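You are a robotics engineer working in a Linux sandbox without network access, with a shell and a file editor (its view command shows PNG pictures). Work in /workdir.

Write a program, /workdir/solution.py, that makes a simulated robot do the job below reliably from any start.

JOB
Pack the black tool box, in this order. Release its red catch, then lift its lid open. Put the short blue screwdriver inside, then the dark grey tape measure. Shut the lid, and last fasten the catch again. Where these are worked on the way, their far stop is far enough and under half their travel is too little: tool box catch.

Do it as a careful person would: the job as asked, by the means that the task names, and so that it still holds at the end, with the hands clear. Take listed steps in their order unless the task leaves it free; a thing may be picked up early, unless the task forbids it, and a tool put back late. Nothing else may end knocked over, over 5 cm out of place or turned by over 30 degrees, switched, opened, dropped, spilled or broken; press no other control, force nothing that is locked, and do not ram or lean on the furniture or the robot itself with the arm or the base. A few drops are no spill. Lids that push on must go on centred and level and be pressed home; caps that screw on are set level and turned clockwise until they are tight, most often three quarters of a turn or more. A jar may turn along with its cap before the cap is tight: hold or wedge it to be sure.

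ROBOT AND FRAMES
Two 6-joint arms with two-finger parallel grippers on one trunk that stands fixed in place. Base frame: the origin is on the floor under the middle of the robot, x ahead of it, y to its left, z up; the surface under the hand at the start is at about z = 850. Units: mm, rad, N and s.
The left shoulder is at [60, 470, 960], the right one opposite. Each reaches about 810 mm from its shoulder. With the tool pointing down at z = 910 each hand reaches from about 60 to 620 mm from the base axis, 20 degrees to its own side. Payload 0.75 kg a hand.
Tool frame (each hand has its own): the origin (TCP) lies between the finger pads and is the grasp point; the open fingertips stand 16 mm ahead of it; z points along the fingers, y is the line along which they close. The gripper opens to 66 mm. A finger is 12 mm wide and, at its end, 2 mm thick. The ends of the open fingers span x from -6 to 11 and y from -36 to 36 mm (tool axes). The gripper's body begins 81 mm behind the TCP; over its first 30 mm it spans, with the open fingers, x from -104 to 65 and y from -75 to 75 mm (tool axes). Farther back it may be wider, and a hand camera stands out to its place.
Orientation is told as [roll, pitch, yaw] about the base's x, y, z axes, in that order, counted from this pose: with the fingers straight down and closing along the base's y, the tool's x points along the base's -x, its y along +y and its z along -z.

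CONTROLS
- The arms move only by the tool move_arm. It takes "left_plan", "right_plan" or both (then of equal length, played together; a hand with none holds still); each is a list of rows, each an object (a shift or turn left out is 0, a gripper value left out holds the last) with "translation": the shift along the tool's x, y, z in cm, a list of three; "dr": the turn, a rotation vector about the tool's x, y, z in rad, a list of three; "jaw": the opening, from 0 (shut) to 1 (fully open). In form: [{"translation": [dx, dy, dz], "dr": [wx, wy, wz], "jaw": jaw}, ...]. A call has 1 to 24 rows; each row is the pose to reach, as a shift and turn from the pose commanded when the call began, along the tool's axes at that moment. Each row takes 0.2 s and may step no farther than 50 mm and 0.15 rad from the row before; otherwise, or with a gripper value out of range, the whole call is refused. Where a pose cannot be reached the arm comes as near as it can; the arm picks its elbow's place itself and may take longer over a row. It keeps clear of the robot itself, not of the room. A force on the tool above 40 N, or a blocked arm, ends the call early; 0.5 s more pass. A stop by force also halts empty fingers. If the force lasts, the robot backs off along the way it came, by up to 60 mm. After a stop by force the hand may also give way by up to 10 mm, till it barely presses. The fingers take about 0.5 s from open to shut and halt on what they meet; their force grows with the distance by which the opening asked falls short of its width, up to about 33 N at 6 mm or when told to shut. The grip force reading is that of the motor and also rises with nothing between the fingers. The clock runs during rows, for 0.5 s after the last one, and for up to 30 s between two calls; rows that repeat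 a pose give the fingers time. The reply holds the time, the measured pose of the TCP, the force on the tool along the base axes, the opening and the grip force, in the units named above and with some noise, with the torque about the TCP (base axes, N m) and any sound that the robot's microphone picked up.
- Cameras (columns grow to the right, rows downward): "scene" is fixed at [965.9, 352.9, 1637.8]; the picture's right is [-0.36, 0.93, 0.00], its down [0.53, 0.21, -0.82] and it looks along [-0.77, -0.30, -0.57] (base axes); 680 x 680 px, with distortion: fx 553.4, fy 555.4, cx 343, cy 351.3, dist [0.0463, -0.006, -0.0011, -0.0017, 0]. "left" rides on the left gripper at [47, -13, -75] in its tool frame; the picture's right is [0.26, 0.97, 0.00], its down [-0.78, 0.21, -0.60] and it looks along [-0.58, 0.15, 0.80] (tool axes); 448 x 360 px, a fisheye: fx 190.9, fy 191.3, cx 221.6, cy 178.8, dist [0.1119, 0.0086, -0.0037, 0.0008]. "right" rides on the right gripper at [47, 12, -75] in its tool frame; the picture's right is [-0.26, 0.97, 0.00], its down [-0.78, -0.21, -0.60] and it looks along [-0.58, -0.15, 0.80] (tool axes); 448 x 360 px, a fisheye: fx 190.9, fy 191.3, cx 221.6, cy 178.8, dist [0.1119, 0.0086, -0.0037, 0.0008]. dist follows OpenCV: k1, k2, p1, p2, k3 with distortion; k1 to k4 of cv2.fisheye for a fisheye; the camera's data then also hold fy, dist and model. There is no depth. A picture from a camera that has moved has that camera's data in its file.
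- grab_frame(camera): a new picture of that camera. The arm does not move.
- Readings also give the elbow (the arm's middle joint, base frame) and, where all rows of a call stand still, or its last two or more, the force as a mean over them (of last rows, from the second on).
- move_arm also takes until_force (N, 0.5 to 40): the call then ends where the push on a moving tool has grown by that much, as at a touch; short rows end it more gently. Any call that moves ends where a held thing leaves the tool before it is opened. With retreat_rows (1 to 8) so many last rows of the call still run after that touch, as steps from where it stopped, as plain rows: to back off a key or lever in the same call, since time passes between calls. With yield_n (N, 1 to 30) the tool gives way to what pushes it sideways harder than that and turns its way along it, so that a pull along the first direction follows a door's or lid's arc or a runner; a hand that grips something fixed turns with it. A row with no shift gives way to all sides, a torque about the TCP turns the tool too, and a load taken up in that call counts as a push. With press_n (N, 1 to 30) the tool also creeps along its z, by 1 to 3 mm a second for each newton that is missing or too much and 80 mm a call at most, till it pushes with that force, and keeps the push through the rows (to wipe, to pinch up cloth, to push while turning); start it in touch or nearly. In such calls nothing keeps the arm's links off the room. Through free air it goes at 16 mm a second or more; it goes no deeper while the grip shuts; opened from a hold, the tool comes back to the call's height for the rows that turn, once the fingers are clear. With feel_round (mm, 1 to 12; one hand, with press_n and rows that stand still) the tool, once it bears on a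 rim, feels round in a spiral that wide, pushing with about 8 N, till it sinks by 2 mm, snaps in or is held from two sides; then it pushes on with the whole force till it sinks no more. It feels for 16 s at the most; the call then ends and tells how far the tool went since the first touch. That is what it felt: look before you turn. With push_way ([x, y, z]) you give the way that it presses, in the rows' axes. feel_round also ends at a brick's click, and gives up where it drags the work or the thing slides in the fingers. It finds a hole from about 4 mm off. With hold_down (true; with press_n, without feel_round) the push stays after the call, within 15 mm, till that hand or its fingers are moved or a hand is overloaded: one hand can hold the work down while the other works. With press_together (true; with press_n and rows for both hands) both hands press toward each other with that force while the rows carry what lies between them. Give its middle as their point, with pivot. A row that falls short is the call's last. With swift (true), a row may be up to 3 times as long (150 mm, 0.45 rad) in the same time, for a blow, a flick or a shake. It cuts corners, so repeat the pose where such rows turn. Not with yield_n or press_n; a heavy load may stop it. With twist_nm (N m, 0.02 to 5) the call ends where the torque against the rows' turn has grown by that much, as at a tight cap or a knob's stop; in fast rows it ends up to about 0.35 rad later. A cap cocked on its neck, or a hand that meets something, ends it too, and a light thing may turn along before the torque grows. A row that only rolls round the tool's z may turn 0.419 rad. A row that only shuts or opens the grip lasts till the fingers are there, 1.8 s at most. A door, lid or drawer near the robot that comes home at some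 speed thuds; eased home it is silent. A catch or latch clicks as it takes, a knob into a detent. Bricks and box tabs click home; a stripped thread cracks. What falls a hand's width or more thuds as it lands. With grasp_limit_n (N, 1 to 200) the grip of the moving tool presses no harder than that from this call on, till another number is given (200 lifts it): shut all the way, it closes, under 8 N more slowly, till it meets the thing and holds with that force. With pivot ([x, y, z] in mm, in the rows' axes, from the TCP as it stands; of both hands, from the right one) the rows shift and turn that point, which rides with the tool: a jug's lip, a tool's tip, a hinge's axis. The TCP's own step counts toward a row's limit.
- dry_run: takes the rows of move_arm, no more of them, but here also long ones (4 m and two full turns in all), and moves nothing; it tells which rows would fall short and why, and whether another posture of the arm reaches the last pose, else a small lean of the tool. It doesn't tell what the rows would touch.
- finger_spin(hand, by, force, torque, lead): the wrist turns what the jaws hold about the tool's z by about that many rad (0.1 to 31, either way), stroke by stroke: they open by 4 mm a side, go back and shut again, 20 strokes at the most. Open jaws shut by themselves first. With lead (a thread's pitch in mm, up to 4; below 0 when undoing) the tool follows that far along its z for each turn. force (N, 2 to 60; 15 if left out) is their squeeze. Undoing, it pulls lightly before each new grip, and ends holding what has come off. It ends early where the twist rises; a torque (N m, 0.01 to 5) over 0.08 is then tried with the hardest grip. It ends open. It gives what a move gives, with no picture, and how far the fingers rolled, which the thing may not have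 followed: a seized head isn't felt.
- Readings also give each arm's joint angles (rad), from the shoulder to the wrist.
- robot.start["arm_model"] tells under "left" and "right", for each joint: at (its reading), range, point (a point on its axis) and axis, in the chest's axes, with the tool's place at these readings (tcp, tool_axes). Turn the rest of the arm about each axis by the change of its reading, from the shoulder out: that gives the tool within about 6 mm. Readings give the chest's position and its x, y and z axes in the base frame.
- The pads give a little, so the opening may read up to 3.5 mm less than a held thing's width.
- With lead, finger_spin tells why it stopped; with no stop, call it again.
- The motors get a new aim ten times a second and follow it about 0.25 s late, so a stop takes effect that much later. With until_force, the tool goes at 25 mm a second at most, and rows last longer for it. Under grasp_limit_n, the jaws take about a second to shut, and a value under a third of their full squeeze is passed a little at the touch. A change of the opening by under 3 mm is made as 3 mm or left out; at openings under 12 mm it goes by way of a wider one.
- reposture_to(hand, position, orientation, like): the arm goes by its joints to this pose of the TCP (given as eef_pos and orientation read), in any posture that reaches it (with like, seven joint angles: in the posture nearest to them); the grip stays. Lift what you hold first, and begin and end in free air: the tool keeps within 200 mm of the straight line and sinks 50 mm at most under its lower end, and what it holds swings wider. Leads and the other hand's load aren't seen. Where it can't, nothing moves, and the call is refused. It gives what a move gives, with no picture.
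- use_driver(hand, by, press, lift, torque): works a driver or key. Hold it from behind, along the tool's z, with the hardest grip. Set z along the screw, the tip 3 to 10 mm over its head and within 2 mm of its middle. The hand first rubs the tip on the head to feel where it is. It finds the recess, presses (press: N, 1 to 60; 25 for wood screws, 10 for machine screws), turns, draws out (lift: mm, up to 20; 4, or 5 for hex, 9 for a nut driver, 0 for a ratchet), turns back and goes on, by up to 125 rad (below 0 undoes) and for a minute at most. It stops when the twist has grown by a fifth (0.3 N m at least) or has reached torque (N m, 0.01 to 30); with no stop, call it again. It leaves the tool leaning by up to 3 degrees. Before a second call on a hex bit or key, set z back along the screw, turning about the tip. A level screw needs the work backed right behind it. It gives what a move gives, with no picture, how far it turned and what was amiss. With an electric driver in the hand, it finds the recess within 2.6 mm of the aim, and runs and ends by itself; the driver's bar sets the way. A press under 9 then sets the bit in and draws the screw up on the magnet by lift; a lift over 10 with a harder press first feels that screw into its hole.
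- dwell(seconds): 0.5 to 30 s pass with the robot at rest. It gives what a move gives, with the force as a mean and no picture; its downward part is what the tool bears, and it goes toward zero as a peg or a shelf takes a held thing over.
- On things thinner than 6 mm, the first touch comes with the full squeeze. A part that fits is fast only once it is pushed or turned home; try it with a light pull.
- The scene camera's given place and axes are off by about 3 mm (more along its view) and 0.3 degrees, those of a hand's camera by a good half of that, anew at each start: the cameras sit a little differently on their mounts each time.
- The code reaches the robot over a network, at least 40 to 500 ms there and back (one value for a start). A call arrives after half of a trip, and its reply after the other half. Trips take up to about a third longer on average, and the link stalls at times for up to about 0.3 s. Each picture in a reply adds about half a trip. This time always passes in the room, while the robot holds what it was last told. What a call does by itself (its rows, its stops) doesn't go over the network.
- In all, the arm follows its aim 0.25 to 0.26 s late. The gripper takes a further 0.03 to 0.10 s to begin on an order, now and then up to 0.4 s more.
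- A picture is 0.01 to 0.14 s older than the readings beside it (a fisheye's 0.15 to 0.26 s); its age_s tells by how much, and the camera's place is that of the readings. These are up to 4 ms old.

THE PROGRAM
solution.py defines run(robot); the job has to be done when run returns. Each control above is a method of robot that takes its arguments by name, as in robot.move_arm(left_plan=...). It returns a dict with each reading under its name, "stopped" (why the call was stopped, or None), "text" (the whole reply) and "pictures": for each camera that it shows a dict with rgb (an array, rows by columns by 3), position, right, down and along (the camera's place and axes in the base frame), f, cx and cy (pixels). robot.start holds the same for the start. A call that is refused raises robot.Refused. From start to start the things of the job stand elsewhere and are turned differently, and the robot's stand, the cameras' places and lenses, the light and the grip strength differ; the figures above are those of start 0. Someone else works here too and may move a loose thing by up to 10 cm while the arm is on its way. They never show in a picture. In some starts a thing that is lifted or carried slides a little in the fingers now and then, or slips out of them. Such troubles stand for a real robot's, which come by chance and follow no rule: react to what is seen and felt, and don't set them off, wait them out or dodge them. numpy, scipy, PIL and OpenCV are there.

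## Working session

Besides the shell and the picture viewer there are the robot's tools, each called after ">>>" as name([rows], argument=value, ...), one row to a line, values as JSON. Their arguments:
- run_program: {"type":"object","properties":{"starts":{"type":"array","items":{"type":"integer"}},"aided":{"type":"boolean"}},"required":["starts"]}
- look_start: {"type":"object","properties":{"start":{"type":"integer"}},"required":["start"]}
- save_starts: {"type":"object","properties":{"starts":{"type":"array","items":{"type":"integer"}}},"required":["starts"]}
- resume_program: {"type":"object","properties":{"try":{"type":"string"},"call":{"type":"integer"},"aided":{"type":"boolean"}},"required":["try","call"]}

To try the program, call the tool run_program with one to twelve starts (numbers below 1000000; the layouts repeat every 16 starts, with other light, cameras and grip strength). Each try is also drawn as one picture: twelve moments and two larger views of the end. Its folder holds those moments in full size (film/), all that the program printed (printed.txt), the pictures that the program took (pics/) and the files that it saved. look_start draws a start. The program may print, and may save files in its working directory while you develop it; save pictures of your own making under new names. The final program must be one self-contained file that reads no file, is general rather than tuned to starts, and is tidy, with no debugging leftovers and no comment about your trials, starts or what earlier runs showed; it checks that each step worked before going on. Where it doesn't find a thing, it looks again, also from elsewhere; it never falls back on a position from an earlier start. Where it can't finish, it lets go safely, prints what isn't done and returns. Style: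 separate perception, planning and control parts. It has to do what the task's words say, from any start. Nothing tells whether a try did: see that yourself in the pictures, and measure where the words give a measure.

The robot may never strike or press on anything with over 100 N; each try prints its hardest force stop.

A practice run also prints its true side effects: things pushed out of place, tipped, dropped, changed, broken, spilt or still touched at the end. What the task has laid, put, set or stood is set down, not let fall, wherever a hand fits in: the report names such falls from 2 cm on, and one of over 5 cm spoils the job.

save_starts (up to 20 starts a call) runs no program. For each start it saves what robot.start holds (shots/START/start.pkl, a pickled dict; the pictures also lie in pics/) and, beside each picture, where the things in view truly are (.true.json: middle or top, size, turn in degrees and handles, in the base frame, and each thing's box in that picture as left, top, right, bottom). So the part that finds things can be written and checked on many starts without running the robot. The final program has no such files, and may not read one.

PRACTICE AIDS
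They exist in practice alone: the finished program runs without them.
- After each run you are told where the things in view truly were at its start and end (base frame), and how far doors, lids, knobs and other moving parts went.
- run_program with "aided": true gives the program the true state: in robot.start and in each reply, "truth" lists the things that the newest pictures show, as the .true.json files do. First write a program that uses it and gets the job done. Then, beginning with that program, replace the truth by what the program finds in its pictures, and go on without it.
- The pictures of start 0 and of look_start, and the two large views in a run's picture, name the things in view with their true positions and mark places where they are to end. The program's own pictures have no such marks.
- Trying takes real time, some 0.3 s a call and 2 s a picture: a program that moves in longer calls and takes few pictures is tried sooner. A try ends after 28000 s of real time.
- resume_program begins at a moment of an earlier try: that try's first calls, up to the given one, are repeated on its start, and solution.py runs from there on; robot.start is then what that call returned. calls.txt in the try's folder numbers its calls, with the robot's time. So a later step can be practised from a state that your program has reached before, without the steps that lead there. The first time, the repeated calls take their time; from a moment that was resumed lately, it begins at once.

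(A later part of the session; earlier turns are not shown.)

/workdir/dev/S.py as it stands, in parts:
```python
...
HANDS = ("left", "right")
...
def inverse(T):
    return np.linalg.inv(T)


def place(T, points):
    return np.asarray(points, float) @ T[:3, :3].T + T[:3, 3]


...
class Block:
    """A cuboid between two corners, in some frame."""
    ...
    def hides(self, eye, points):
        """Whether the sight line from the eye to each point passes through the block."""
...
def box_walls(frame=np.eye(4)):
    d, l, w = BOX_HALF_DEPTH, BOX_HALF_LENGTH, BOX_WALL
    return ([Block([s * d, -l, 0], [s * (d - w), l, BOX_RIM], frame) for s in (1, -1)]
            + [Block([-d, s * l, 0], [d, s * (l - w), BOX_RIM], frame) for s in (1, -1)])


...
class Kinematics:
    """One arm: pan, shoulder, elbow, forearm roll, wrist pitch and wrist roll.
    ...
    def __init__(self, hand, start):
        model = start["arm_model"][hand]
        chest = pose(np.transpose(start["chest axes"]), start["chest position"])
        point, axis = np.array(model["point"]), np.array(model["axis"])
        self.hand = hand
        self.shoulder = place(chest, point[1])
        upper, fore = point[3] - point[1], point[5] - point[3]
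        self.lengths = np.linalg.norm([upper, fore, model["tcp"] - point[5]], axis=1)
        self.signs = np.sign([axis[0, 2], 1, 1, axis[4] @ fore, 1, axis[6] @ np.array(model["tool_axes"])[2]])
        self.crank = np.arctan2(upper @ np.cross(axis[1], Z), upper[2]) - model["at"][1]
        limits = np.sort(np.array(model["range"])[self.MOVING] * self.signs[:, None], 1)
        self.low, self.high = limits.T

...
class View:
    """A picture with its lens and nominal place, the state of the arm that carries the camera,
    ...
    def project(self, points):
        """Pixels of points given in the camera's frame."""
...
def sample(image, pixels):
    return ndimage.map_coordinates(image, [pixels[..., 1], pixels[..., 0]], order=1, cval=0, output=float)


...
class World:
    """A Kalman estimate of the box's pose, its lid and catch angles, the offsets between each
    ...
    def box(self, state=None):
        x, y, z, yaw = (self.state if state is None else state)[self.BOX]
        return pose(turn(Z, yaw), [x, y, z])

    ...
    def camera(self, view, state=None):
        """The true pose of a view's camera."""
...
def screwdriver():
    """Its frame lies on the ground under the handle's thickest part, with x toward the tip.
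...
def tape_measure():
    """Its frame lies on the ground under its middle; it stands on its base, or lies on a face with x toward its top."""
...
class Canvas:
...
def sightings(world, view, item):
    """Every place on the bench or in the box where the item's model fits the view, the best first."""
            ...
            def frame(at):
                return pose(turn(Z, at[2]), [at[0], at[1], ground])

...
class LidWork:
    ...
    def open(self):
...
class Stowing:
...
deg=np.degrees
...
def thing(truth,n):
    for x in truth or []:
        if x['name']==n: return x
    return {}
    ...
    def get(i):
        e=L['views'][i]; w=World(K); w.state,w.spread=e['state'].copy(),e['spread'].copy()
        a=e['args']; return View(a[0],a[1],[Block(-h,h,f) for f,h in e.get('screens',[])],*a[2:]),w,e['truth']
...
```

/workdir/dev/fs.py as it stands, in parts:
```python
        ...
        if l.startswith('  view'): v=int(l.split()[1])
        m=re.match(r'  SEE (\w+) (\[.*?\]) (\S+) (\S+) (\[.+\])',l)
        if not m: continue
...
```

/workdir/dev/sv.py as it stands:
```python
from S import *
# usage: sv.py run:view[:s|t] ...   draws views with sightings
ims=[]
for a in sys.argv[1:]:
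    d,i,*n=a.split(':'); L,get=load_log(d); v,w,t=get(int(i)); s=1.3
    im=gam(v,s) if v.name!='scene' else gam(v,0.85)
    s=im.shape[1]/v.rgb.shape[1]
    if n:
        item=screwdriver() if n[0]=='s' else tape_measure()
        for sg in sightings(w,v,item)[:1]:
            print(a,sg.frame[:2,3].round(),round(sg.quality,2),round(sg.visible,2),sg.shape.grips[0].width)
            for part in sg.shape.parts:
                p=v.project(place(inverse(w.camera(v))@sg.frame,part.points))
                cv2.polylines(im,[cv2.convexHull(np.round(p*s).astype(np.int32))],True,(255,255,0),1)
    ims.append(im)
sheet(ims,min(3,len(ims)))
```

>>> run_program(starts=[57,34,52,56], aided=true)

```text
start 57: the program ran to its end; ended at 245 s after 117 calls; force stops 0; side effects: none; picture: runs/013_start57/film.png
truly, at the start (base frame, mm): tool box catch middle [317.0, 31.0, 961.0], turned to 0.0 degrees (shut 0.0, open 70.0); tool box lid middle [427.0, 13.0, 996.0], turned to -0.0 degrees (shut 0.0, open 105.0); stubby screwdriver middle [454.0, 289.0, 866.0], turned 57.0 degrees; tool box middle [431.0, 13.0, 912.0], turned -5.0 degrees; tape measure middle [435.0, -296.0, 883.0], turned 152.0 degrees
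truly, at the end (base frame, mm): tool box catch middle [321.0, 44.0, 938.0], turned to 70.0 degrees (shut 0.0, open 70.0); tool box lid middle [586.0, -1.0, 1063.0], turned to 105.0 degrees (shut 0.0, open 105.0); stubby screwdriver middle [439.0, 76.0, 862.0], turned -55.0 degrees; tool box middle [434.0, 12.0, 912.0], turned -5.0 degrees; tape measure middle [454.0, -79.0, 869.0], turned -175.0 degrees; grease tin middle [640.0, -50.0, 869.0], turned -90.0 degrees; right bench drawer middle [478.0, -68.0, 715.0], slid to 0.0 (shut 0.0, open 380.0); ball bearing middle [630.0, 70.0, 859.0], turned -90.0 degrees; ball bearing middle [660.0, 180.0, 859.0], turned -90.0 degrees; shop rag middle [733.0, -302.0, 853.0], its own corners [[626.0, -205.0, 853.0], [634.0, -403.0, 853.0], [833.0, -395.0, 854.0], [825.0, -198.0, 853.0]], 100% lying open
truly, parts that move: tool box catch turns from 0 (shut) to 70 (open) degrees: 0 at the start, 0 to 70 on the way, 70 at the end; tool box lid turns from 0 (shut) to 105 (open) degrees: -0 at the start, -0 to 105 on the way, 105 at the end; bronze bush of cover one slides from 0 (shut) to 14 (open) mm: 0 at the start, 0 to 0 on the way, 0 at the end; bronze bush of cover two slides from 0 (shut) to 14 (open) mm: 0 at the start, 0 to 0 on the way, 0 at the end; press lever turns from 0 (shut) to 95 (open) degrees: -0 at the start, -0 to -0 on the way, -0 at the end; left bench drawer slides from 0 (shut) to 380 (open) mm: 0 at the start, 0 to 0 on the way, 0 at the end; press ram slides from 0 (shut) to 42 (open) mm: -0 at the start, -0 to -0 on the way, -0 at the end; right bench drawer slides from 0 (shut) to 380 (open) mm: 0 at the start, 0 to 0 on the way, 0 at the end
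Traceback (most recent call last):
  File "solution.py", line 1846, in run
    try: fn(robot)
         ~~^^^^^^^
  File "solution.py", line 1767, in run
    while steps and accomplish(rig, *steps[0]):
                    ~~~~~~~~~~^^^^^^^^^^^^^^^^
  File "solution.py", line 1745, in accomplish
    step()
    ~~~~^^
  File "solution.py", line 1910, in stop
    def stop(self): raise SystemError('enough')
                    ^^^^^^^^^^^^^^^^^^^^^^^^^^^
SystemError: enough

start 34: the program ran to its end; ended at 553 s after 261 calls; force stops 0; side effects: tape measure on the floor; stubby screwdriver was dropped, not set down; stubby screwdriver was let fall 14 cm into its place; picture: runs/013_start34/film.png
truly, at the start (base frame, mm): tool box catch middle [314.0, -25.0, 961.0], turned to 0.0 degrees (shut 0.0, open 70.0); tool box lid middle [422.0, -52.0, 996.0], turned to -0.0 degrees (shut 0.0, open 105.0); stubby screwdriver middle [461.0, 382.0, 866.0], turned -55.0 degrees; tool box middle [426.0, -53.0, 912.0], turned -9.0 degrees; tape measure middle [328.0, -389.0, 883.0], turned 99.0 degrees
truly, at the end (base frame, mm): tool box catch middle [317.0, -12.0, 938.0], turned to 70.0 degrees (shut 0.0, open 70.0); tool box lid middle [577.0, -79.0, 1063.0], turned to 105.0 degrees (shut 0.0, open 105.0); stubby screwdriver middle [495.0, 113.0, 870.0], turned 7.0 degrees; tool box middle [426.0, -54.0, 912.0], turned -10.0 degrees; tape measure middle [60.0, -460.0, 16.0], turned 151.0 degrees
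truly, parts that move: tool box catch turns from 0 (shut) to 70 (open) degrees: 0 at the start, 0 to 70 on the way, 70 at the end; tool box lid turns from 0 (shut) to 105 (open) degrees: -0 at the start, -0 to 105 on the way, 105 at the end; right bench drawer slides from 0 (shut) to 380 (open) mm: 0 at the start, 0 to 0 on the way, 0 at the end; bronze bush of cover one slides from 0 (shut) to 14 (open) mm: 0 at the start, 0 to 0 on the way, 0 at the end; bronze bush of cover two slides from 0 (shut) to 14 (open) mm: 0 at the start, 0 to 0 on the way, 0 at the end; left bench drawer slides from 0 (shut) to 380 (open) mm: 0 at the start, 0 to 0 on the way, 0 at the end; press ram slides from 0 (shut) to 42 (open) mm: -0 at the start, -0 to -0 on the way, -0 at the end; heater switch turns from 0 (shut) to 90 (open) degrees: 0 at the start, 0 to 0 on the way, 0 at the end
While trying to put the tape measure in: the tape measure can't be found.
While trying to put the tape measure in: the tape measure can't be found.
While trying to put the tape measure in: the tape measure can't be found.
While trying to put the tape measure in: the tape measure can't be found.
Not done: put the tape measure in, shut the lid, fasten the catch.

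start 52: the program ran to its end; ended at 274 s after 124 calls; force stops 0; side effects: none; picture: runs/013_start52/film.png
truly, at the start (base frame, mm): tool box catch middle [189.0, -41.0, 961.0], turned to 0.0 degrees (shut 0.0, open 70.0); tool box lid middle [300.0, -50.0, 996.0], turned to -0.0 degrees (shut 0.0, open 105.0); stubby screwdriver middle [363.0, 256.0, 866.0], turned -100.0 degrees; tool box middle [304.0, -50.0, 912.0], turned 0.0 degrees; tape measure middle [330.0, -351.0, 883.0], turned 109.0 degrees; grease tin middle [510.0, -100.0, 869.0], turned -90.0 degrees; bronze bush of cover one middle [500.0, 270.0, 884.0], slid to 0.0 (shut 0.0, open 14.0); press ram middle [720.0, 450.0, 1074.0], slid to -0.0 (shut 0.0, open 42.0); bearing cover middle [500.0, 270.0, 865.0], turned -90.0 degrees; ball bearing middle [500.0, 20.0, 859.0], turned -90.0 degrees; press lever middle [741.0, 390.0, 1227.0], turned to -0.0 degrees (shut 0.0, open 95.0)
truly, at the end (base frame, mm): tool box catch middle [190.0, -26.0, 938.0], turned to 70.0 degrees (shut 0.0, open 70.0); tool box lid middle [457.0, -51.0, 1063.0], turned to 105.0 degrees (shut 0.0, open 105.0); stubby screwdriver middle [300.0, 32.0, 862.0], turned 78.0 degrees; tool box middle [304.0, -50.0, 912.0], turned 0.0 degrees; tape measure middle [294.0, -109.0, 886.0], turned 126.0 degrees; grease tin middle [510.0, -100.0, 869.0], turned -90.0 degrees; ball bearing middle [500.0, 20.0, 859.0], turned -90.0 degrees; right bench drawer middle [378.0, -118.0, 715.0], slid to 0.0 (shut 0.0, open 380.0); bronze bush of cover one middle [500.0, 270.0, 884.0], slid to 0.0 (shut 0.0, open 14.0); ball bearing middle [530.0, 130.0, 859.0], turned -90.0 degrees; bearing cover middle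 [500.0, 270.0, 865.0], turned -90.0 degrees; press ram middle [720.0, 450.0, 1074.0], slid to -0.0 (shut 0.0, open 42.0); shop rag middle [633.0, -352.0, 853.0], its own corners [[526.0, -255.0, 853.0], [534.0, -453.0, 853.0], [732.0, -445.0, 854.0], [725.0, -248.0, 853.0]], 100% lying open
truly, parts that move: tool box catch turns from 0 (shut) to 70 (open) degrees: 0 at the start, 0 to 70 on the way, 70 at the end; tool box lid turns from 0 (shut) to 105 (open) degrees: -0 at the start, -0 to 105 on the way, 105 at the end; bronze bush of cover one slides from 0 (shut) to 14 (open) mm: 0 at the start, 0 to 0 on the way, 0 at the end; press ram slides from 0 (shut) to 42 (open) mm: -0 at the start, -0 to -0 on the way, -0 at the end; press lever turns from 0 (shut) to 95 (open) degrees: -0 at the start, -0 to -0 on the way, -0 at the end; bronze bush of cover two slides from 0 (shut) to 14 (open) mm: 0 at the start, 0 to 0 on the way, 0 at the end; left bench drawer slides from 0 (shut) to 380 (open) mm: 0 at the start, 0 to 0 on the way, 0 at the end; right bench drawer slides from 0 (shut) to 380 (open) mm: 0 at the start, 0 to 0 on the way, 0 at the end
Traceback (most recent call last):
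  File "solution.py", line 1846, in run
    try: fn(robot)
         ~~^^^^^^^
  File "solution.py", line 1767, in run
    while steps and accomplish(rig, *steps[0]):
                    ~~~~~~~~~~^^^^^^^^^^^^^^^^
  File "solution.py", line 1745, in accomplish
    step()
    ~~~~^^
  File "solution.py", line 1910, in stop
    def stop(self): raise SystemError('enough')
                    ^^^^^^^^^^^^^^^^^^^^^^^^^^^
SystemError: enough

start 56: the program ran to its end; ended at 491 s after 242 calls; force stops 0; side effects: tape measure was dropped, not set down; tape measure was let fall 9 cm into its place; picture: runs/013_start56/film.png
truly, at the start (base frame, mm): tool box catch middle [272.0, 30.0, 961.0], turned to 0.0 degrees (shut 0.0, open 70.0); tool box lid middle [382.0, 14.0, 996.0], turned to -0.0 degrees (shut 0.0, open 105.0); stubby screwdriver middle [394.0, 333.0, 866.0], turned -31.0 degrees; tool box middle [386.0, 14.0, 912.0], turned -4.0 degrees; tape measure middle [280.0, -238.0, 883.0], turned 179.0 degrees; bronze bush of cover one middle [570.0, 363.0, 884.0], slid to 0.0 (shut 0.0, open 14.0); bearing cover middle [570.0, 363.0, 865.0], turned -90.0 degrees; press ram middle [720.0, 500.0, 1074.0], slid to -0.0 (shut 0.0, open 42.0); press lever middle [741.0, 441.0, 1227.0], turned to -0.0 degrees (shut 0.0, open 95.0)
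truly, at the end (base frame, mm): tool box catch middle [273.0, 45.0, 938.0], turned to 70.0 degrees (shut 0.0, open 70.0); tool box lid middle [539.0, 4.0, 1063.0], turned to 105.0 degrees (shut 0.0, open 105.0); stubby screwdriver middle [415.0, 120.0, 867.0], turned 47.0 degrees; tool box middle [386.0, 14.0, 912.0], turned -4.0 degrees; tape measure middle [243.0, -302.0, 866.0], turned -176.0 degrees; bronze bush of cover one middle [570.0, 363.0, 884.0], slid to 0.0 (shut 0.0, open 14.0); bearing cover middle [570.0, 363.0, 865.0], turned -90.0 degrees
truly, parts that move: tool box catch turns from 0 (shut) to 70 (open) degrees: 0 at the start, 0 to 70 on the way, 70 at the end; tool box lid turns from 0 (shut) to 105 (open) degrees: -0 at the start, -0 to 105 on the way, 105 at the end; bronze bush of cover one slides from 0 (shut) to 14 (open) mm: 0 at the start, 0 to 0 on the way, 0 at the end; press ram slides from 0 (shut) to 42 (open) mm: -0 at the start, -0 to -0 on the way, -0 at the end; press lever turns from 0 (shut) to 95 (open) degrees: -0 at the start, -0 to -0 on the way, -0 at the end; bronze bush of cover two slides from 0 (shut) to 14 (open) mm: 0 at the start, 0 to 0 on the way, 0 at the end; left bench drawer slides from 0 (shut) to 380 (open) mm: 0 at the start, 0 to 0 on the way, 0 at the end; right bench drawer slides from 0 (shut) to 380 (open) mm: 0 at the start, 0 to 0 on the way, 0 at the end
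While trying to put the tape measure in: the tape measure doesn't stay in the hand.
While trying to put the tape measure in: the tape measure doesn't stay in the hand.
While trying to put the tape measure in: the tape measure doesn't stay in the hand.
While trying to put the tape measure in: the tape measure doesn't stay in the hand.
Not done: put the tape measure in, shut the lid, fasten the catch.
```

```bash
cd /workdir/dev && cat > st.sh <<'E'
#!/bin/bash
# st.sh RUN FROM N : stow log
sed -n "/$2/,\$p" ../runs/$1/notes.txt | grep -v '  view\|FIT\|> _find\|> _choose\|> open\|\[\]$' | sed 's/move_arm //; s/stop=None//; s/ *70.0 105.0//; s/; the commanded.*one//; s/\.0\([],]\)/\1/g' | cut -c1-200 | head -${3:-40}
E
chmod +x st.sh; echo 57; ./st.sh 013_start57 FORCED 60; echo 34; ./st.sh 013_start34 FORCED 12
```

```text
57
> FORCED DROP
  c55 l rows18 t116 pos[455, 231, 1024] F[20, -9, 4] gap33.7 g32.9
  c56 l rows18 t121 pos[460, 185, 1015] F[9, -6, -1] gap33.7 g32.9
  c57 l rows4 t123 pos[460, 185, 1015] F[0, -0, 1] gap66.0 g0.0
  c58 l rows8 t125 pos[441, 198, 1081] F[0, 2, -10] gap66.0 g0.1
  SEE scre [478, 149, 869] -52.0 166 [([501, 156], 175, 33, 0.53, 1.0), ([487, 136], 124, 33, 0.47, 1.0)]
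  grip ('left', 6, [[0, 0, -1], [52, 0, 17.5]])
> _pick screwdriver  left 
  c60 l rows13 t129 pos[446, 178, 1036] F[-10, 9, -4] gap27.9 g0.2
  c61 l rows12 t132 pos[448, 164, 994] F[-18, 15, -8] gap27.9 g0.0
  SEE scre [478, 149, 869] -52.0 166 [([481, 148], -54, 33, 0.71, 1.0), ([481, 148], -54, 33, 0.69, 1.0)]
  SEE scre [478, 149, 869] -52.0 166 [([481, 149], -55, 33, 0.7, 1.0), ([481, 149], -54, 33, 0.69, 1.0)]
  grip ('left', 33, [[0, 0.41, -0.91], [-0, -4.81, 27.3]])
> _pick screwdriver  left 
  c64 l rows22 t139 pos[437, 123, 989] F[4, -4, 6] gap54.7 g0.1
  SEE scre [478, 149, 869] -52.0 166 [([478, 148], -51, 33, 0.67, 1.0), ([479, 188], -98, 33, 0.61, 0.88)]
  c66 l rows4 t141 pos[455, 137, 932] F[2, -5, 6] gap54.7 g0.1
  SEE scre [478, 149, 869] -52.0 166 [([475, 186], -95, 33, 0.62, 0.91), ([485, 136], 125, 33, 0.37, 1.0)]
  SEE scre [478, 149, 869] -52.0 166 [([477, 186], -98, 33, 0.63, 0.9), ([486, 136], 126, 33, 0.38, 1.0)]
  grip ('left', 33, [[-0.34, 0.2, -0.92], [3.14, -1.79, 24.94]])
> _pick screwdriver  left 
  c69 l rows22 t147 pos[445, 151, 987] F[-2, 2, -9] gap54.7 g0.2
  SEE scre [478, 149, 869] -52.0 166 [([489, 138], 116, 33, 0.62, 1.0), ([488, 137], 116, 33, 0.62, 1.0)]
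  SEE scre [478, 149, 869] -52.0 166 [([489, 138], 116, 33, 0.63, 1.0), ([488, 138], 119, 33, 0.63, 1.0)]
  grip ('left', 33, [[-0, -0.41, -0.91], [0, 4.81, 27.3]])
> _pick screwdriver  left 
  c72 l rows24 t154 pos[442, 121, 990] F[17, -19, 4] gap54.7 g0.1
  SEE scre [478, 149, 869] -52.0 166 [([478, 148], -51, 33, 0.66, 1.0), ([480, 188], -100, 33, 0.62, 0.87)]
  SEE scre [478, 149, 869] -52.0 166 [([478, 148], -51, 33, 0.65, 1.0), ([480, 188], -100, 33, 0.62, 0.87)]
  grip ('left', 33, [[0, 0.41, -0.91], [-0, -4.81, 27.3]])
> _pick screwdriver  left 
  c75 l rows4 t157 pos[436, 121, 992] F[-3, 5, 1] gap54.7 g0.0
  SEE scre [478, 149, 869] -52.0 166 [([477, 146], -53, 33, 0.66, 1.0), ([479, 186], -100, 33, 0.58, 0.91)]
  c77 l rows4 t159 pos[454, 135, 932] F[4, -4, 6] gap54.7 g0.1
  SEE scre [478, 149, 869] -52.0 166 [([477, 147], -48, 33, 0.61, 1.0), ([479, 186], -100, 33, 0.64, 0.9)]
  c79 l rows9 t161 pos[473, 149, 882] F[3, -5, 6] gap54.7 g0.2
  c80 l rows4 t163 pos[473, 150, 882] F[2, -2, 7] gap35.4 g32.3
  c81 l rows7 t165 pos[473, 149, 948] F[-1, 2, -9] gap35.4 g33.3
> _put 
  c82 l rows11 t168 pos[389, 137, 1038] F[16, -18, 5] gap35.4 g32.9
> _lower  
  c84 l rows17 t173 pos[428, 106, 885] F[4, -3, 5] gap35.4 g33.6
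> _release  
  c85 l rows4 t175 pos[429, 106, 885] F[-5, 6, -0] gap47.3 g0.3
  c86 l rows11 t178 pos[391, 138, 1038] F[-1, 2, -10] gap47.3 g0.0
  SEE scre [425, 96, 869] -55.0 166 [([436, 85], 128, 33, 0.49, 1.0), ([435, 84], 122, 33, 0.48, 1.0)]
> stow tape measure
  c88 l rows14 t182 pos[299, 471, 1187] F[11, -2, 11] gap47.3 g0.1
  c89 r rows8 t184 pos[418, -338, 1120] F[-16, -5, -8] gap66.0 g0.1
  SEE tape [435, -296, 883] 152.0 1 [([433, -296], 152, 32, 0.6, 1.0)]
  grip ('right', 32, [[0, 0, -1], [0, 0, 42]])
> _pick tape measure  right 
  c91 r rows20 t190 pos[435, -295, 1012] F[2, 1, 6] gap54.1 g0.0
  SEE tape [435, -296, 883] 152.0 1 [([433, -297], 151, 32, 0.68, 1.0)]
  c93 r rows4 t192 pos[434, -293, 948] F[1, 1, 6] gap54.1 g0.1
  SEE tape [435, -296, 883] 152.0 1 [([432, -302], 170, 32, 0.59, 1.0)]
  c95 r rows15 t197 pos[435, -302, 891] F[2, 2, 6] gap54.1 g0.1
  c96 r rows2 t198 pos[433, -299, 890] F[-5, -3, 2] gap54.1 g0.3
  c97 r rows4 t199 pos[433, -299, 890] F[-7, -2, 1] gap35.0 g32.8
  c98 r rows7 t201 pos[434, -301, 955] F[2, 1, -11] gap35.0 g33.1
34
> FORCED DROP
  c54 l rows22 t135 pos[460, 252, 1002] F[-2, 3, -8] gap34.2 g23.4
  c55 l rows21 t140 pos[413, 119, 1020] F[13, -16, 4] gap34.2 g24.0
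  c56 l rows4 t142 pos[413, 119, 1020] F[5, -4, -1] gap66.1 g0.1
  c57 l rows8 t144 pos[390, 115, 1085] F[2, -1, -8] gap66.1 g0.0
  SEE scre [474, 75, 869] 26.0 0 [([477, 51], 158, 33, 0.54, 1.0), ([476, 75], -154, 33, 0.45, 1.0)]
  grip ('left', 33, [[-0.34, -0.2, -0.92], [3.14, 1.79, 24.94]])
> _pick screwdriver  left 
  c59 l rows8 t148 pos[429, 42, 997] F[-11, 18, -4] gap55.1 g0.0
  SEE scre [474, 75, 869] 26.0 0 [([478, 53], 158, 33, 0.57, 1.0), ([480, 62], 178, 33, 0.51, 1.0)]
  c61 l rows4 t151 pos[456, 46, 934] F[2, -5, 7] gap55.1 g0.0
  SEE scre [474, 75, 869] 26.0 0 [([476, 47], 142, 33, 0.58, 1.0), ([480, 69], -171, 33, 0.43, 1.0)]
```

```bash
cd /workdir/dev && echo 56; ./st.sh 013_start56 'stow tape' 62;  echo 34; ./st.sh 013_start34 'stow tape' 36
```

```text
56
> stow tape measure
  c76 l rows23 t166 pos[300, 473, 1186] F[13, -1, 8] gap46.9 g0.1
  c77 r rows7 t168 pos[369, -332, 1119] F[-2, -1, 2] gap65.9 g0.1
  SEE tape [280, -238, 883] 179.0 1 [([277, -240], 178, 32, 0.66, 1.0)]
  grip ('right', 32, [[-0, -0.21, -0.98], [0, 0, 52]])
> _pick tape measure  right 
  c79 r rows8 t171 pos[274, -258, 1020] F[11, 8, 5] gap54.0 g0.0
  SEE tape [280, -238, 883] 179.0 1 [([278, -241], 179, 32, 0.56, 1.0)]
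  c81 r rows4 t173 pos[277, -247, 956] F[2, -1, 8] gap54.0 g0.0
  SEE tape [280, -238, 883] 179.0 1 [([277, -244], 162, 32, 0.56, 1.0)]
  c83 r rows14 t178 pos[279, -239, 904] F[2, 0, 8] gap54.0 g0.1
  c84 r rows2 t179 pos[277, -238, 902] F[0, 0, 8] gap54.0 g0.0
  c85 r rows4 t180 pos[277, -238, 902] F[-1, -1, 6] gap33.1 g20.9
  c86 r rows7 t182 pos[276, -239, 970] F[2, 1, -14] gap32.7 g20.8
> FORCED DROP
  c87 r rows20 t187 pos[279, -257, 970] F[-8, -12, -6] gap32.7 g21.1
  c88 r rows4 t190 pos[278, -257, 970] F[0, 1, 0] gap65.5 g0.1
  c89 r rows8 t192 pos[290, -226, 1031] F[-9, -14, -7] gap65.5 g0.0
  SEE tape [243, -302, 866] -176.0 90 [([243, -306], 10, 64, 0.53, 1.0)]
  grip ('right', 64, [[-0.28, 0, -0.96], [16.75, 0, 20]])
> _pick tape measure  right 
  c91 r rows17 t197 pos[307, -260, 1006] F[12, 13, 3] gap65.5 g0.0
  c92 r rows16 t201 pos[315, -288, 985] F[13, 9, 2] gap65.5 g0.0
  SEE tape [243, -302, 866] -176.0 90 [([241, -305], -89, 64, 0.68, 1.0)]
  SEE tape [243, -302, 866] -176.0 90 [([241, -305], -89, 64, 0.67, 1.0)]
  grip ('right', 64, [[-0.28, 0, -0.96], [16.75, 0, 20]])
> _pick tape measure  right 
  c95 r rows17 t207 pos[245, -373, 986] F[11, 3, 5] gap65.5 g0.1
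  SEE tape [243, -302, 866] -176.0 90 [([242, -304], 14, 64, 0.4, 1.0)]
  SEE tape [243, -302, 866] -176.0 90 [([242, -304], 14, 64, 0.39, 1.0)]
  grip ('right', 64, [[-0.26, 0.09, -0.96], [15.74, -5.73, 20]])
> _pick tape measure  right 
  c98 r rows14 t212 pos[312, -308, 986] F[-11, -7, -5] gap65.5 g0.1
  SEE tape [243, -302, 866] -176.0 90 [([241, -305], -90, 64, 0.65, 1.0)]
  SEE tape [243, -302, 866] -176.0 90 [([242, -304], -90, 64, 0.66, 1.0)]
  grip ('right', 64, [[-0.28, 0, -0.96], [16.75, 0, 20]])
> _pick tape measure  right 
  c101 r rows15 t217 pos[245, -373, 985] F[11, 2, 4] gap65.5 g0.1
  SEE tape [243, -302, 866] -176.0 90 [([241, -303], 162, 64, 0.35, 1.0)]
  SEE tape [243, -302, 866] -176.0 90 [([242, -304], 12, 64, 0.4, 1.0)]
  grip ('right', 64, [[-0.26, 0.09, -0.96], [15.74, -5.73, 20]])
> _pick tape measure  right 
  c104 r rows14 t223 pos[312, -307, 986] F[-12, -6, -6] gap65.5 g0.0
  SEE tape [243, -302, 866] -176.0 90 [([241, -304], -89, 64, 0.66, 1.0)]
  SEE tape [243, -302, 866] -176.0 90 [([240, -304], -91, 64, 0.65, 1.0)]
  grip ('right', 64, [[-0.28, 0, -0.96], [16.75, 0, 20]])
> _pick tape measure  right 
  c107 r rows15 t228 pos[241, -372, 986] F[10, 3, 5] gap65.5 g0.0
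  SEE tape [243, -302, 866] -176.0 90 [([242, -304], 12, 64, 0.39, 1.0)]
  SEE tape [243, -302, 866] -176.0 90 [([242, -303], 15, 64, 0.39, 1.0)]
  grip ('right', 64, [[-0.26, 0.09, -0.96], [15.74, -5.73, 20]])
> _pick tape measure  right 
  c110 r rows15 t233 pos[313, -304, 986] F[-12, -6, -5] gap65.5 g0.1
  SEE tape [243, -302, 866] -176.0 90 [([241, -304], -91, 64, 0.66, 1.0)]
  SEE tape [243, -302, 866] -176.0 90 [([241, -304], -91, 64, 0.65, 1.0)]
  c113 r rows14 t238 pos[340, -389, 1093] F[0, 0, -9] gap65.5 g0.1
  c114 r rows14 t241 pos[308, -466, 1185] F[1, 1, -9] gap65.5 g0.0
> find_box 
  c116 l rows12 t250 pos[400, 280, 1142] F[-15, 9, -11] gap65.9 g0.1
  c118 l rows9 t253 pos[277, 86, 1109] F[-10, 19, -12] gap65.9 g0.0
  c120 l rows9 t256 pos[256, 58, 1072] F[9, -16, 5] gap65.9 g0.0
  c122 l rows16 t261 pos[301, 474, 1181] F[3, -1, -6] gap65.9 g0.0
34
> stow tape measure
  c84 r rows6 t209 pos[386, -401, 1120] F[-12, -4, -10] gap65.7 g0.1
  SEE tape [328, -389, 883] 99.0 1 [([328, -391], 99, 32, 0.6, 1.0)]
  grip ('right', 32, [[0, 0, -1], [0, 0, 42]])
> _pick tape measure  right 
  c86 r rows17 t215 pos[328, -389, 1010] F[15, 3, 5] gap53.6 g0.0
  SEE tape [328, -389, 883] 99.0 1 [([329, -390], 99, 32, 0.67, 1.0)]
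  c88 r rows4 t217 pos[328, -388, 948] F[1, 2, 8] gap53.6 g0.1
  SEE tape [328, -389, 883] 99.0 1 [([329, -388], 108, 32, 0.78, 1.0)]
  c90 r rows11 t222 pos[326, -388, 893] F[2, -0, 8] gap53.6 g0.0
  c91 r rows2 t223 pos[326, -388, 888] F[-4, -3, 0] gap53.6 g0.1
  c92 r rows2 t224 pos[325, -388, 888] F[1, 2, -9] gap53.6 g0.2
  c93 r rows2 t226 pos[326, -389, 891] F[-0, -1, -13] gap53.6 g0.1
  c94 r rows4 t228 pos[327, -389, 891] F[1, 1, -6] gap33.4 g23.8
  c95 r rows7 t230 pos[325, -388, 955] F[1, 2, -14] gap33.4 g23.7
> FORCED DROP
  c96 r rows20 t235 pos[319, -415, 941] F[-16, -2, -5] gap33.4 g24.2
  c97 r rows4 t237 pos[320, -415, 941] F[2, 1, 0] gap66.1 g0.1   ['heard: thud']
  c98 r rows8 t240 pos[363, -402, 994] F[-17, -4, -4] gap66.1 g0.0
  c100 r rows9 t243 pos[364, -401, 1118] F[14, 2, 6] gap66.1 g0.1
  c102 r rows3 t245 pos[388, -398, 1121] F[-14, -2, -12] gap66.1 g0.0
  c104 r rows5 t248 pos[476, -369, 1112] F[-17, -5, -10] gap66.1 g0.1
  c106 r rows8 t251 pos[280, -366, 1117] F[12, 4, 8] gap66.1 g0.0
  c108 r rows8 t254 pos[399, -538, 1114] F[-14, 2, -9] gap66.1 g0.2
  c110 r rows13 t258 pos[351, -188, 1114] F[-11, -11, -10] gap66.1 g0.1
  c112 r rows6 t261 pos[485, -152, 1093] F[-18, -15, -11] gap66.1 g0.1
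  c114 r rows10 t265 pos[232, -145, 1116] F[10, 17, 9] gap66.1 g0.0
  c116 r rows15 t270 pos[325, -324, 1157] F[12, 7, 8] gap66.1 g0.0
  c117 r rows14 t274 pos[304, -469, 1185] F[14, 1, 12] gap66.1 g0.0
  c119 l rows8 t277 pos[415, 338, 1118] F[-8, 4, -4] gap66.1 g0.1
  c121 l rows5 t280 pos[518, 348, 1097] F[-16, 2, -8] gap66.1 g0.0
  c123 l rows8 t283 pos[350, 267, 1120] F[15, -9, 8] gap66.1 g0.1
  c125 l rows8 t286 pos[469, 435, 1118] F[-16, 2, -10] gap66.1 g0.1
  c127 l rows12 t290 pos[377, 127, 1093] F[13, -14, 8] gap66.1 g0.0
  c129 l rows7 t293 pos[257, 84, 1122] F[-7, 16, -12] gap66.1 g0.0
  c131 l rows16 t298 pos[307, 472, 1184] F[14, -1, 10] gap66.1 g0.0
```

```bash
cd /workdir/dev && grep -B2 'SEE' ../runs/013_start57/notes.txt | grep 'view\|SEE' | cut -c1-110 | paste - - | sed -n '4,22p' | cut -c1-130 | grep -n view | head -0; awk '/view/{v=$2} /SEE/{print v, $0}' ../runs/013_start57/notes.txt | cut -c1-100 | sed -n '4,22p';  awk '/view/{v=$2} /SEE tape/{print v, $0}' ../runs/013_start56/notes.txt | cut -c1-100 | head -9; awk '/view/{v=$2} /SEE scre/{print v, $0}' ../runs/013_start34/notes.txt | cut -c1-100 | sed -n '4,9p'
```

```text
16   SEE scre [478.0, 149.0, 869.0] -52.0 166 [([501.0, 156.0], 175, 33, 0.53, 1.0), ([487.0, 136.0]
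17   SEE scre [478.0, 149.0, 869.0] -52.0 166 [([481.0, 148.0], -54, 33, 0.71, 1.0), ([481.0, 148.0]
18   SEE scre [478.0, 149.0, 869.0] -52.0 166 [([481.0, 149.0], -55, 33, 0.7, 1.0), ([481.0, 149.0],
19   SEE scre [478.0, 149.0, 869.0] -52.0 166 [([478.0, 148.0], -51, 33, 0.67, 1.0), ([479.0, 188.0]
20   SEE scre [478.0, 149.0, 869.0] -52.0 166 [([475.0, 186.0], -95, 33, 0.62, 0.91), ([485.0, 136.0
21   SEE scre [478.0, 149.0, 869.0] -52.0 166 [([477.0, 186.0], -98, 33, 0.63, 0.9), ([486.0, 136.0]
22   SEE scre [478.0, 149.0, 869.0] -52.0 166 [([489.0, 138.0], 116, 33, 0.62, 1.0), ([488.0, 137.0]
23   SEE scre [478.0, 149.0, 869.0] -52.0 166 [([489.0, 138.0], 116, 33, 0.63, 1.0), ([488.0, 138.0]
24   SEE scre [478.0, 149.0, 869.0] -52.0 166 [([478.0, 148.0], -51, 33, 0.66, 1.0), ([480.0, 188.0]
25   SEE scre [478.0, 149.0, 869.0] -52.0 166 [([478.0, 148.0], -51, 33, 0.65, 1.0), ([480.0, 188.0]
26   SEE scre [478.0, 149.0, 869.0] -52.0 166 [([477.0, 146.0], -53, 33, 0.66, 1.0), ([479.0, 186.0]
27   SEE scre [478.0, 149.0, 869.0] -52.0 166 [([477.0, 147.0], -48, 33, 0.61, 1.0), ([479.0, 186.0]
29   SEE scre [425.0, 96.0, 869.0] -55.0 166 [([436.0, 85.0], 128, 33, 0.49, 1.0), ([435.0, 84.0], 1
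30   SEE tape [435.0, -296.0, 883.0] 152.0 1 [([433.0, -296.0], 152, 32, 0.6, 1.0)]
31   SEE tape [435.0, -296.0, 883.0] 152.0 1 [([433.0, -297.0], 151, 32, 0.68, 1.0)]
32   SEE tape [435.0, -296.0, 883.0] 152.0 1 [([432.0, -302.0], 170, 32, 0.59, 1.0)]
33   SEE tape [410.0, -378.0, 866.0] -174.0 90 [([409.0, -381.0], 175, 64, 0.32, 1.0)]
34   SEE tape [410.0, -378.0, 866.0] -174.0 90 [([410.0, -378.0], 179, 64, 0.46, 1.0)]
35   SEE tape [410.0, -378.0, 866.0] -174.0 90 [([410.0, -379.0], 178, 64, 0.54, 1.0)]
21   SEE tape [280.0, -238.0, 883.0] 179.0 1 [([277.0, -240.0], 178, 32, 0.66, 1.0)]
22   SEE tape [280.0, -238.0, 883.0] 179.0 1 [([278.0, -241.0], 179, 32, 0.56, 1.0)]
23   SEE tape [280.0, -238.0, 883.0] 179.0 1 [([277.0, -244.0], 162, 32, 0.56, 1.0)]
24   SEE tape [243.0, -302.0, 866.0] -176.0 90 [([243.0, -306.0], 10, 64, 0.53, 1.0)]
25   SEE tape [243.0, -302.0, 866.0] -176.0 90 [([241.0, -305.0], -89, 64, 0.68, 1.0)]
26   SEE tape [243.0, -302.0, 866.0] -176.0 90 [([241.0, -305.0], -89, 64, 0.67, 1.0)]
27   SEE tape [243.0, -302.0, 866.0] -176.0 90 [([242.0, -304.0], 14, 64, 0.4, 1.0)]
28   SEE tape [243.0, -302.0, 866.0] -176.0 90 [([242.0, -304.0], 14, 64, 0.39, 1.0)]
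29   SEE tape [243.0, -302.0, 866.0] -176.0 90 [([241.0, -305.0], -90, 64, 0.65, 1.0)]
15   SEE scre [474.0, 75.0, 869.0] 26.0 0 [([477.0, 51.0], 158, 33, 0.54, 1.0), ([476.0, 75.0], -154
16   SEE scre [474.0, 75.0, 869.0] 26.0 0 [([478.0, 53.0], 158, 33, 0.57, 1.0), ([480.0, 62.0], 178,
17   SEE scre [474.0, 75.0, 869.0] 26.0 0 [([476.0, 47.0], 142, 33, 0.58, 1.0), ([480.0, 69.0], -171
18   SEE scre [470.0, 110.0, 871.0] 7.0 42 [([472.0, 127.0], -146, 33, 0.68, 0.92), ([475.0, 120.0],
19   SEE scre [470.0, 110.0, 871.0] 7.0 42 [([444.0, 141.0], -62, 33, 0.63, 0.77), ([513.0, 107.0], 
20   SEE scre [470.0, 110.0, 871.0] 7.0 42 [([471.0, 139.0], -121, 33, 0.6, 0.82), ([513.0, 108.0], 
```

```bash
cd /workdir/dev && python sv.py 013_start57:16:s 013_start57:20:s 013_start57:22:s 013_start34:17:s 013_start57:32:t 013_start56:23:t 013_start56:24:t 013_start56:27:t 013_start34:19:s >/dev/null
```

```text
(no output)
```

View /workdir/tmp/a.png

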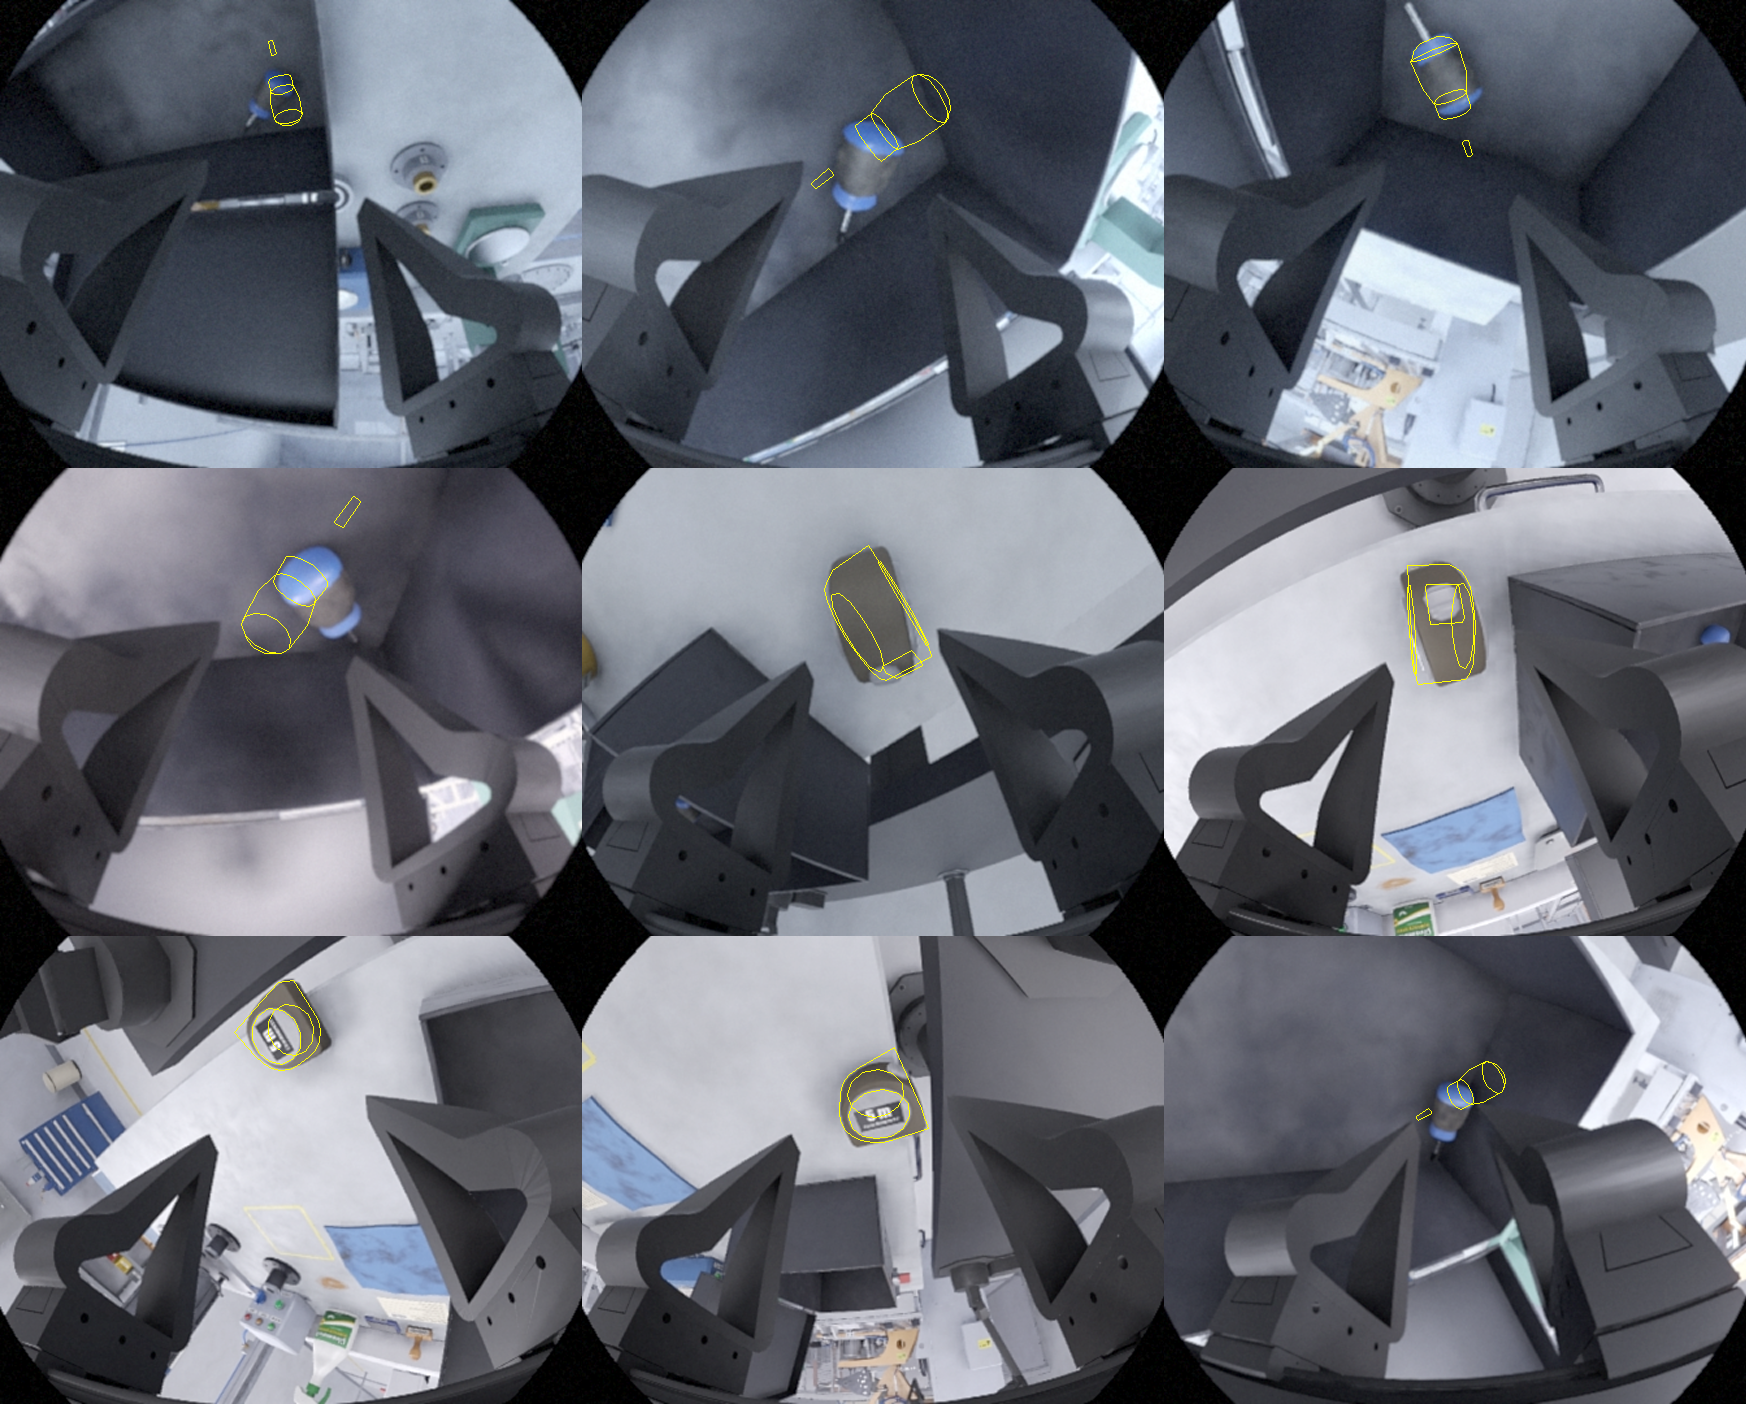

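```bash
cd /workdir/dev && cat > mkb.py <<'E'
from S import *
import re
B=[]
for p in sorted(glob.glob('/workdir/runs/01[0-9]_*/notes.txt')+glob.glob('/workdir/runs/0[2-9][0-9]_*/notes.txt')):
    d=p.split('/')[-2]; L=None; v=None; last=None; n=0
    for l in open(p):
        if l.startswith('  view'): v=int(l.split()[1])
        m=re.match(r'  SEE (\w+) ',l)
        if not m: continue
        if L is None: L=pickle.load(open(p.replace('notes.txt','log.pkl'),'rb'))
        e=L['views'][v]
        if e['truth'] is None: break
        x=thing(e['truth'],'stubby screwdriver' if m[1][0]=='s' else 'tape measure')
        key=(m[1],tuple(np.round(e['args'][1]['position'],-1)),x and tuple(x['centre']))
        lost=(not x) or x['centre'][2]<800
        n+=lost
        if key==last or (lost and n>25): continue
        last=key; B.append((d,v,m[1][0],e,x,{k:L['start'][k] for k in ('arm_model','chest axes','chest position')}))
print(len(B)); pickle.dump(B,open('/workdir/tmp/bench.pkl','wb'))
E
cat > bench.py <<'E'
from S import *
import multiprocessing as mp
B=pickle.load(open('/workdir/tmp/bench.pkl','rb'))
items={'s':screwdriver(),'t':tape_measure()}
def one(k):
    d,i,n,e,x,st=B[k]; w=World({h:Kinematics(h,st) for h in HANDS}); w.state,w.spread=e['state'].copy(),e['spread'].copy()
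    a=e['args']; v=View(a[0],a[1],[Block(-h,h,f) for f,h in e['screens']],*a[2:]); t0=time.time()
    r=sightings(w,v,items[n]); dt=time.time()-t0
    if not x or x['centre'][2]<800: return (d,i,n,'FALSE' if r else 'none',r and round(r[0].quality*r[0].visible,2),0,0,dt,0)
    p=np.array(x.get('handles',[x['centre']])[0])
    px=v.project(place(inverse(w.camera(v)),p)); inview=sample(cv2.erode(v.usable,np.ones((15,15),np.uint8)),px[None])[0]>.5 and not any(b.hides(w.camera(v)[:3,3],p[None])[0] for b in box_walls(w.box()))
    if not r: return (d,i,n,'MISS' if inview else 'none',0,0,0,dt,0)
    s=r[0]; yaw=deg(np.arctan2(s.frame[1,0],s.frame[0,0])); flat=n=='t' and x['tilt']>45
    dy=(yaw-x['yaw']+180)%360-180 if n=='s' else (yaw-x['yaw']+90*flat+90)%180-90
    dp=np.linalg.norm(s.frame[:2,3]-p[:2]); ok=dp<20 and abs(dy)<9 and (n=='s' or flat==(s.shape is items['t'].shapes[1]))
    return (d,i,n,'ok' if ok else 'BAD',round(s.quality*s.visible,2),round(dp),round(dy),dt,round(np.linalg.norm(w.camera(v)[:3,3]-p)))
if __name__=='__main__':
    ks=[k for k in range(len(B)) if len(sys.argv)<2 or B[k][2] in sys.argv[1]]
    R=mp.Pool(2).map(one,ks); pickle.dump(R,open('/workdir/tmp/res.pkl','wb'))
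    for n in 'st':
        r=[x for x in R if x[2]==n]
        if not r: continue
        ok=[x for x in r if x[3]=='ok']
        print(n,{k:sum(x[3]==k for x in r) for k in ('ok','BAD','MISS','FALSE','none')},'yaw',np.percentile([abs(x[6]) for x in ok],[50,90]),'pos',np.percentile([x[5] for x in ok],[50,90]),'q',np.percentile([x[4] for x in ok],[0,5,50]).round(2),'time',np.percentile([x[7] for x in r],[50,100]).round(2))
        print('  '+' '.join(f"{x[0][:3]}_start{x[0][9:]}:{x[1]}:{n}({x[3][0]},{x[4]},{x[5]},{x[6]})" for x in [x for x in r if x[3] in('BAD','MISS','FALSE')][:22]))
E
python mkb.py && python bench.py
```

```text
360
s {'ok': 124, 'BAD': 19, 'MISS': 0, 'FALSE': 0, 'none': 25} yaw [1. 5.] pos [ 5. 11.] q [0.41 0.49 0.61] time [0.16 0.47]
  010_start40:15:s(B,0.49,17,-179) 011_start55:17:s(B,0.51,12,18) 011_start56:17:s(B,0.46,18,-168) 012_start34:16:s(B,0.48,11,12) 012_start56:17:s(B,0.48,15,-180) 013_start34:15:s(B,0.54,24,132) 013_start34:16:s(B,0.57,22,132) 013_start34:17:s(B,0.58,28,116) 013_start34:18:s(B,0.63,17,-153) 013_start34:19:s(B,0.48,40,-70) 013_start34:21:s(B,0.45,38,-58) 013_start52:18:s(B,0.58,13,-29) 013_start52:23:s(B,0.55,10,10) 013_start52:25:s(B,0.45,17,-36) 013_start56:18:s(B,0.59,2,-10) 013_start57:16:s(B,0.53,24,-133) 013_start57:20:s(B,0.56,37,-43) 013_start57:22:s(B,0.62,16,168) 013_start57:29:s(B,0.49,16,-178)
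t {'ok': 120, 'BAD': 42, 'MISS': 2, 'FALSE': 0, 'none': 28} yaw [2.  6.1] pos [ 4. 11.] q [0.34 0.52 0.65] time [0.2  0.82]
  010_start33:19:t(B,0.57,7,13) 010_start36:17:t(B,0.54,6,-9) 010_start36:18:t(B,0.71,2,11) 010_start36:19:t(B,0.43,10,-68) 010_start37:36:t(B,0.58,2,16) 010_start42:28:t(B,0.43,13,18) 010_start42:30:t(B,0.75,16,10) 010_start45:18:t(B,0.5,11,16) 010_start47:18:t(B,0.44,8,19) 011_start38:30:t(B,0.59,5,14) 011_start38:31:t(B,0.64,6,14) 011_start52:20:t(B,0.67,3,11) 011_start55:20:t(B,0.69,10,13) 011_start56:19:t(B,0.53,5,-14) 011_start58:20:t(B,0.61,9,12) 012_start38:19:t(B,0.6,4,13) 012_start38:20:t(B,0.67,5,11) 012_start38:23:t(B,0.68,6,11) 012_start43:20:t(M,0,0,0) 012_start43:23:t(M,0,0,0) 012_start56:20:t(B,0.65,2,11) 012_start57:20:t(B,0.68,3,12)
```

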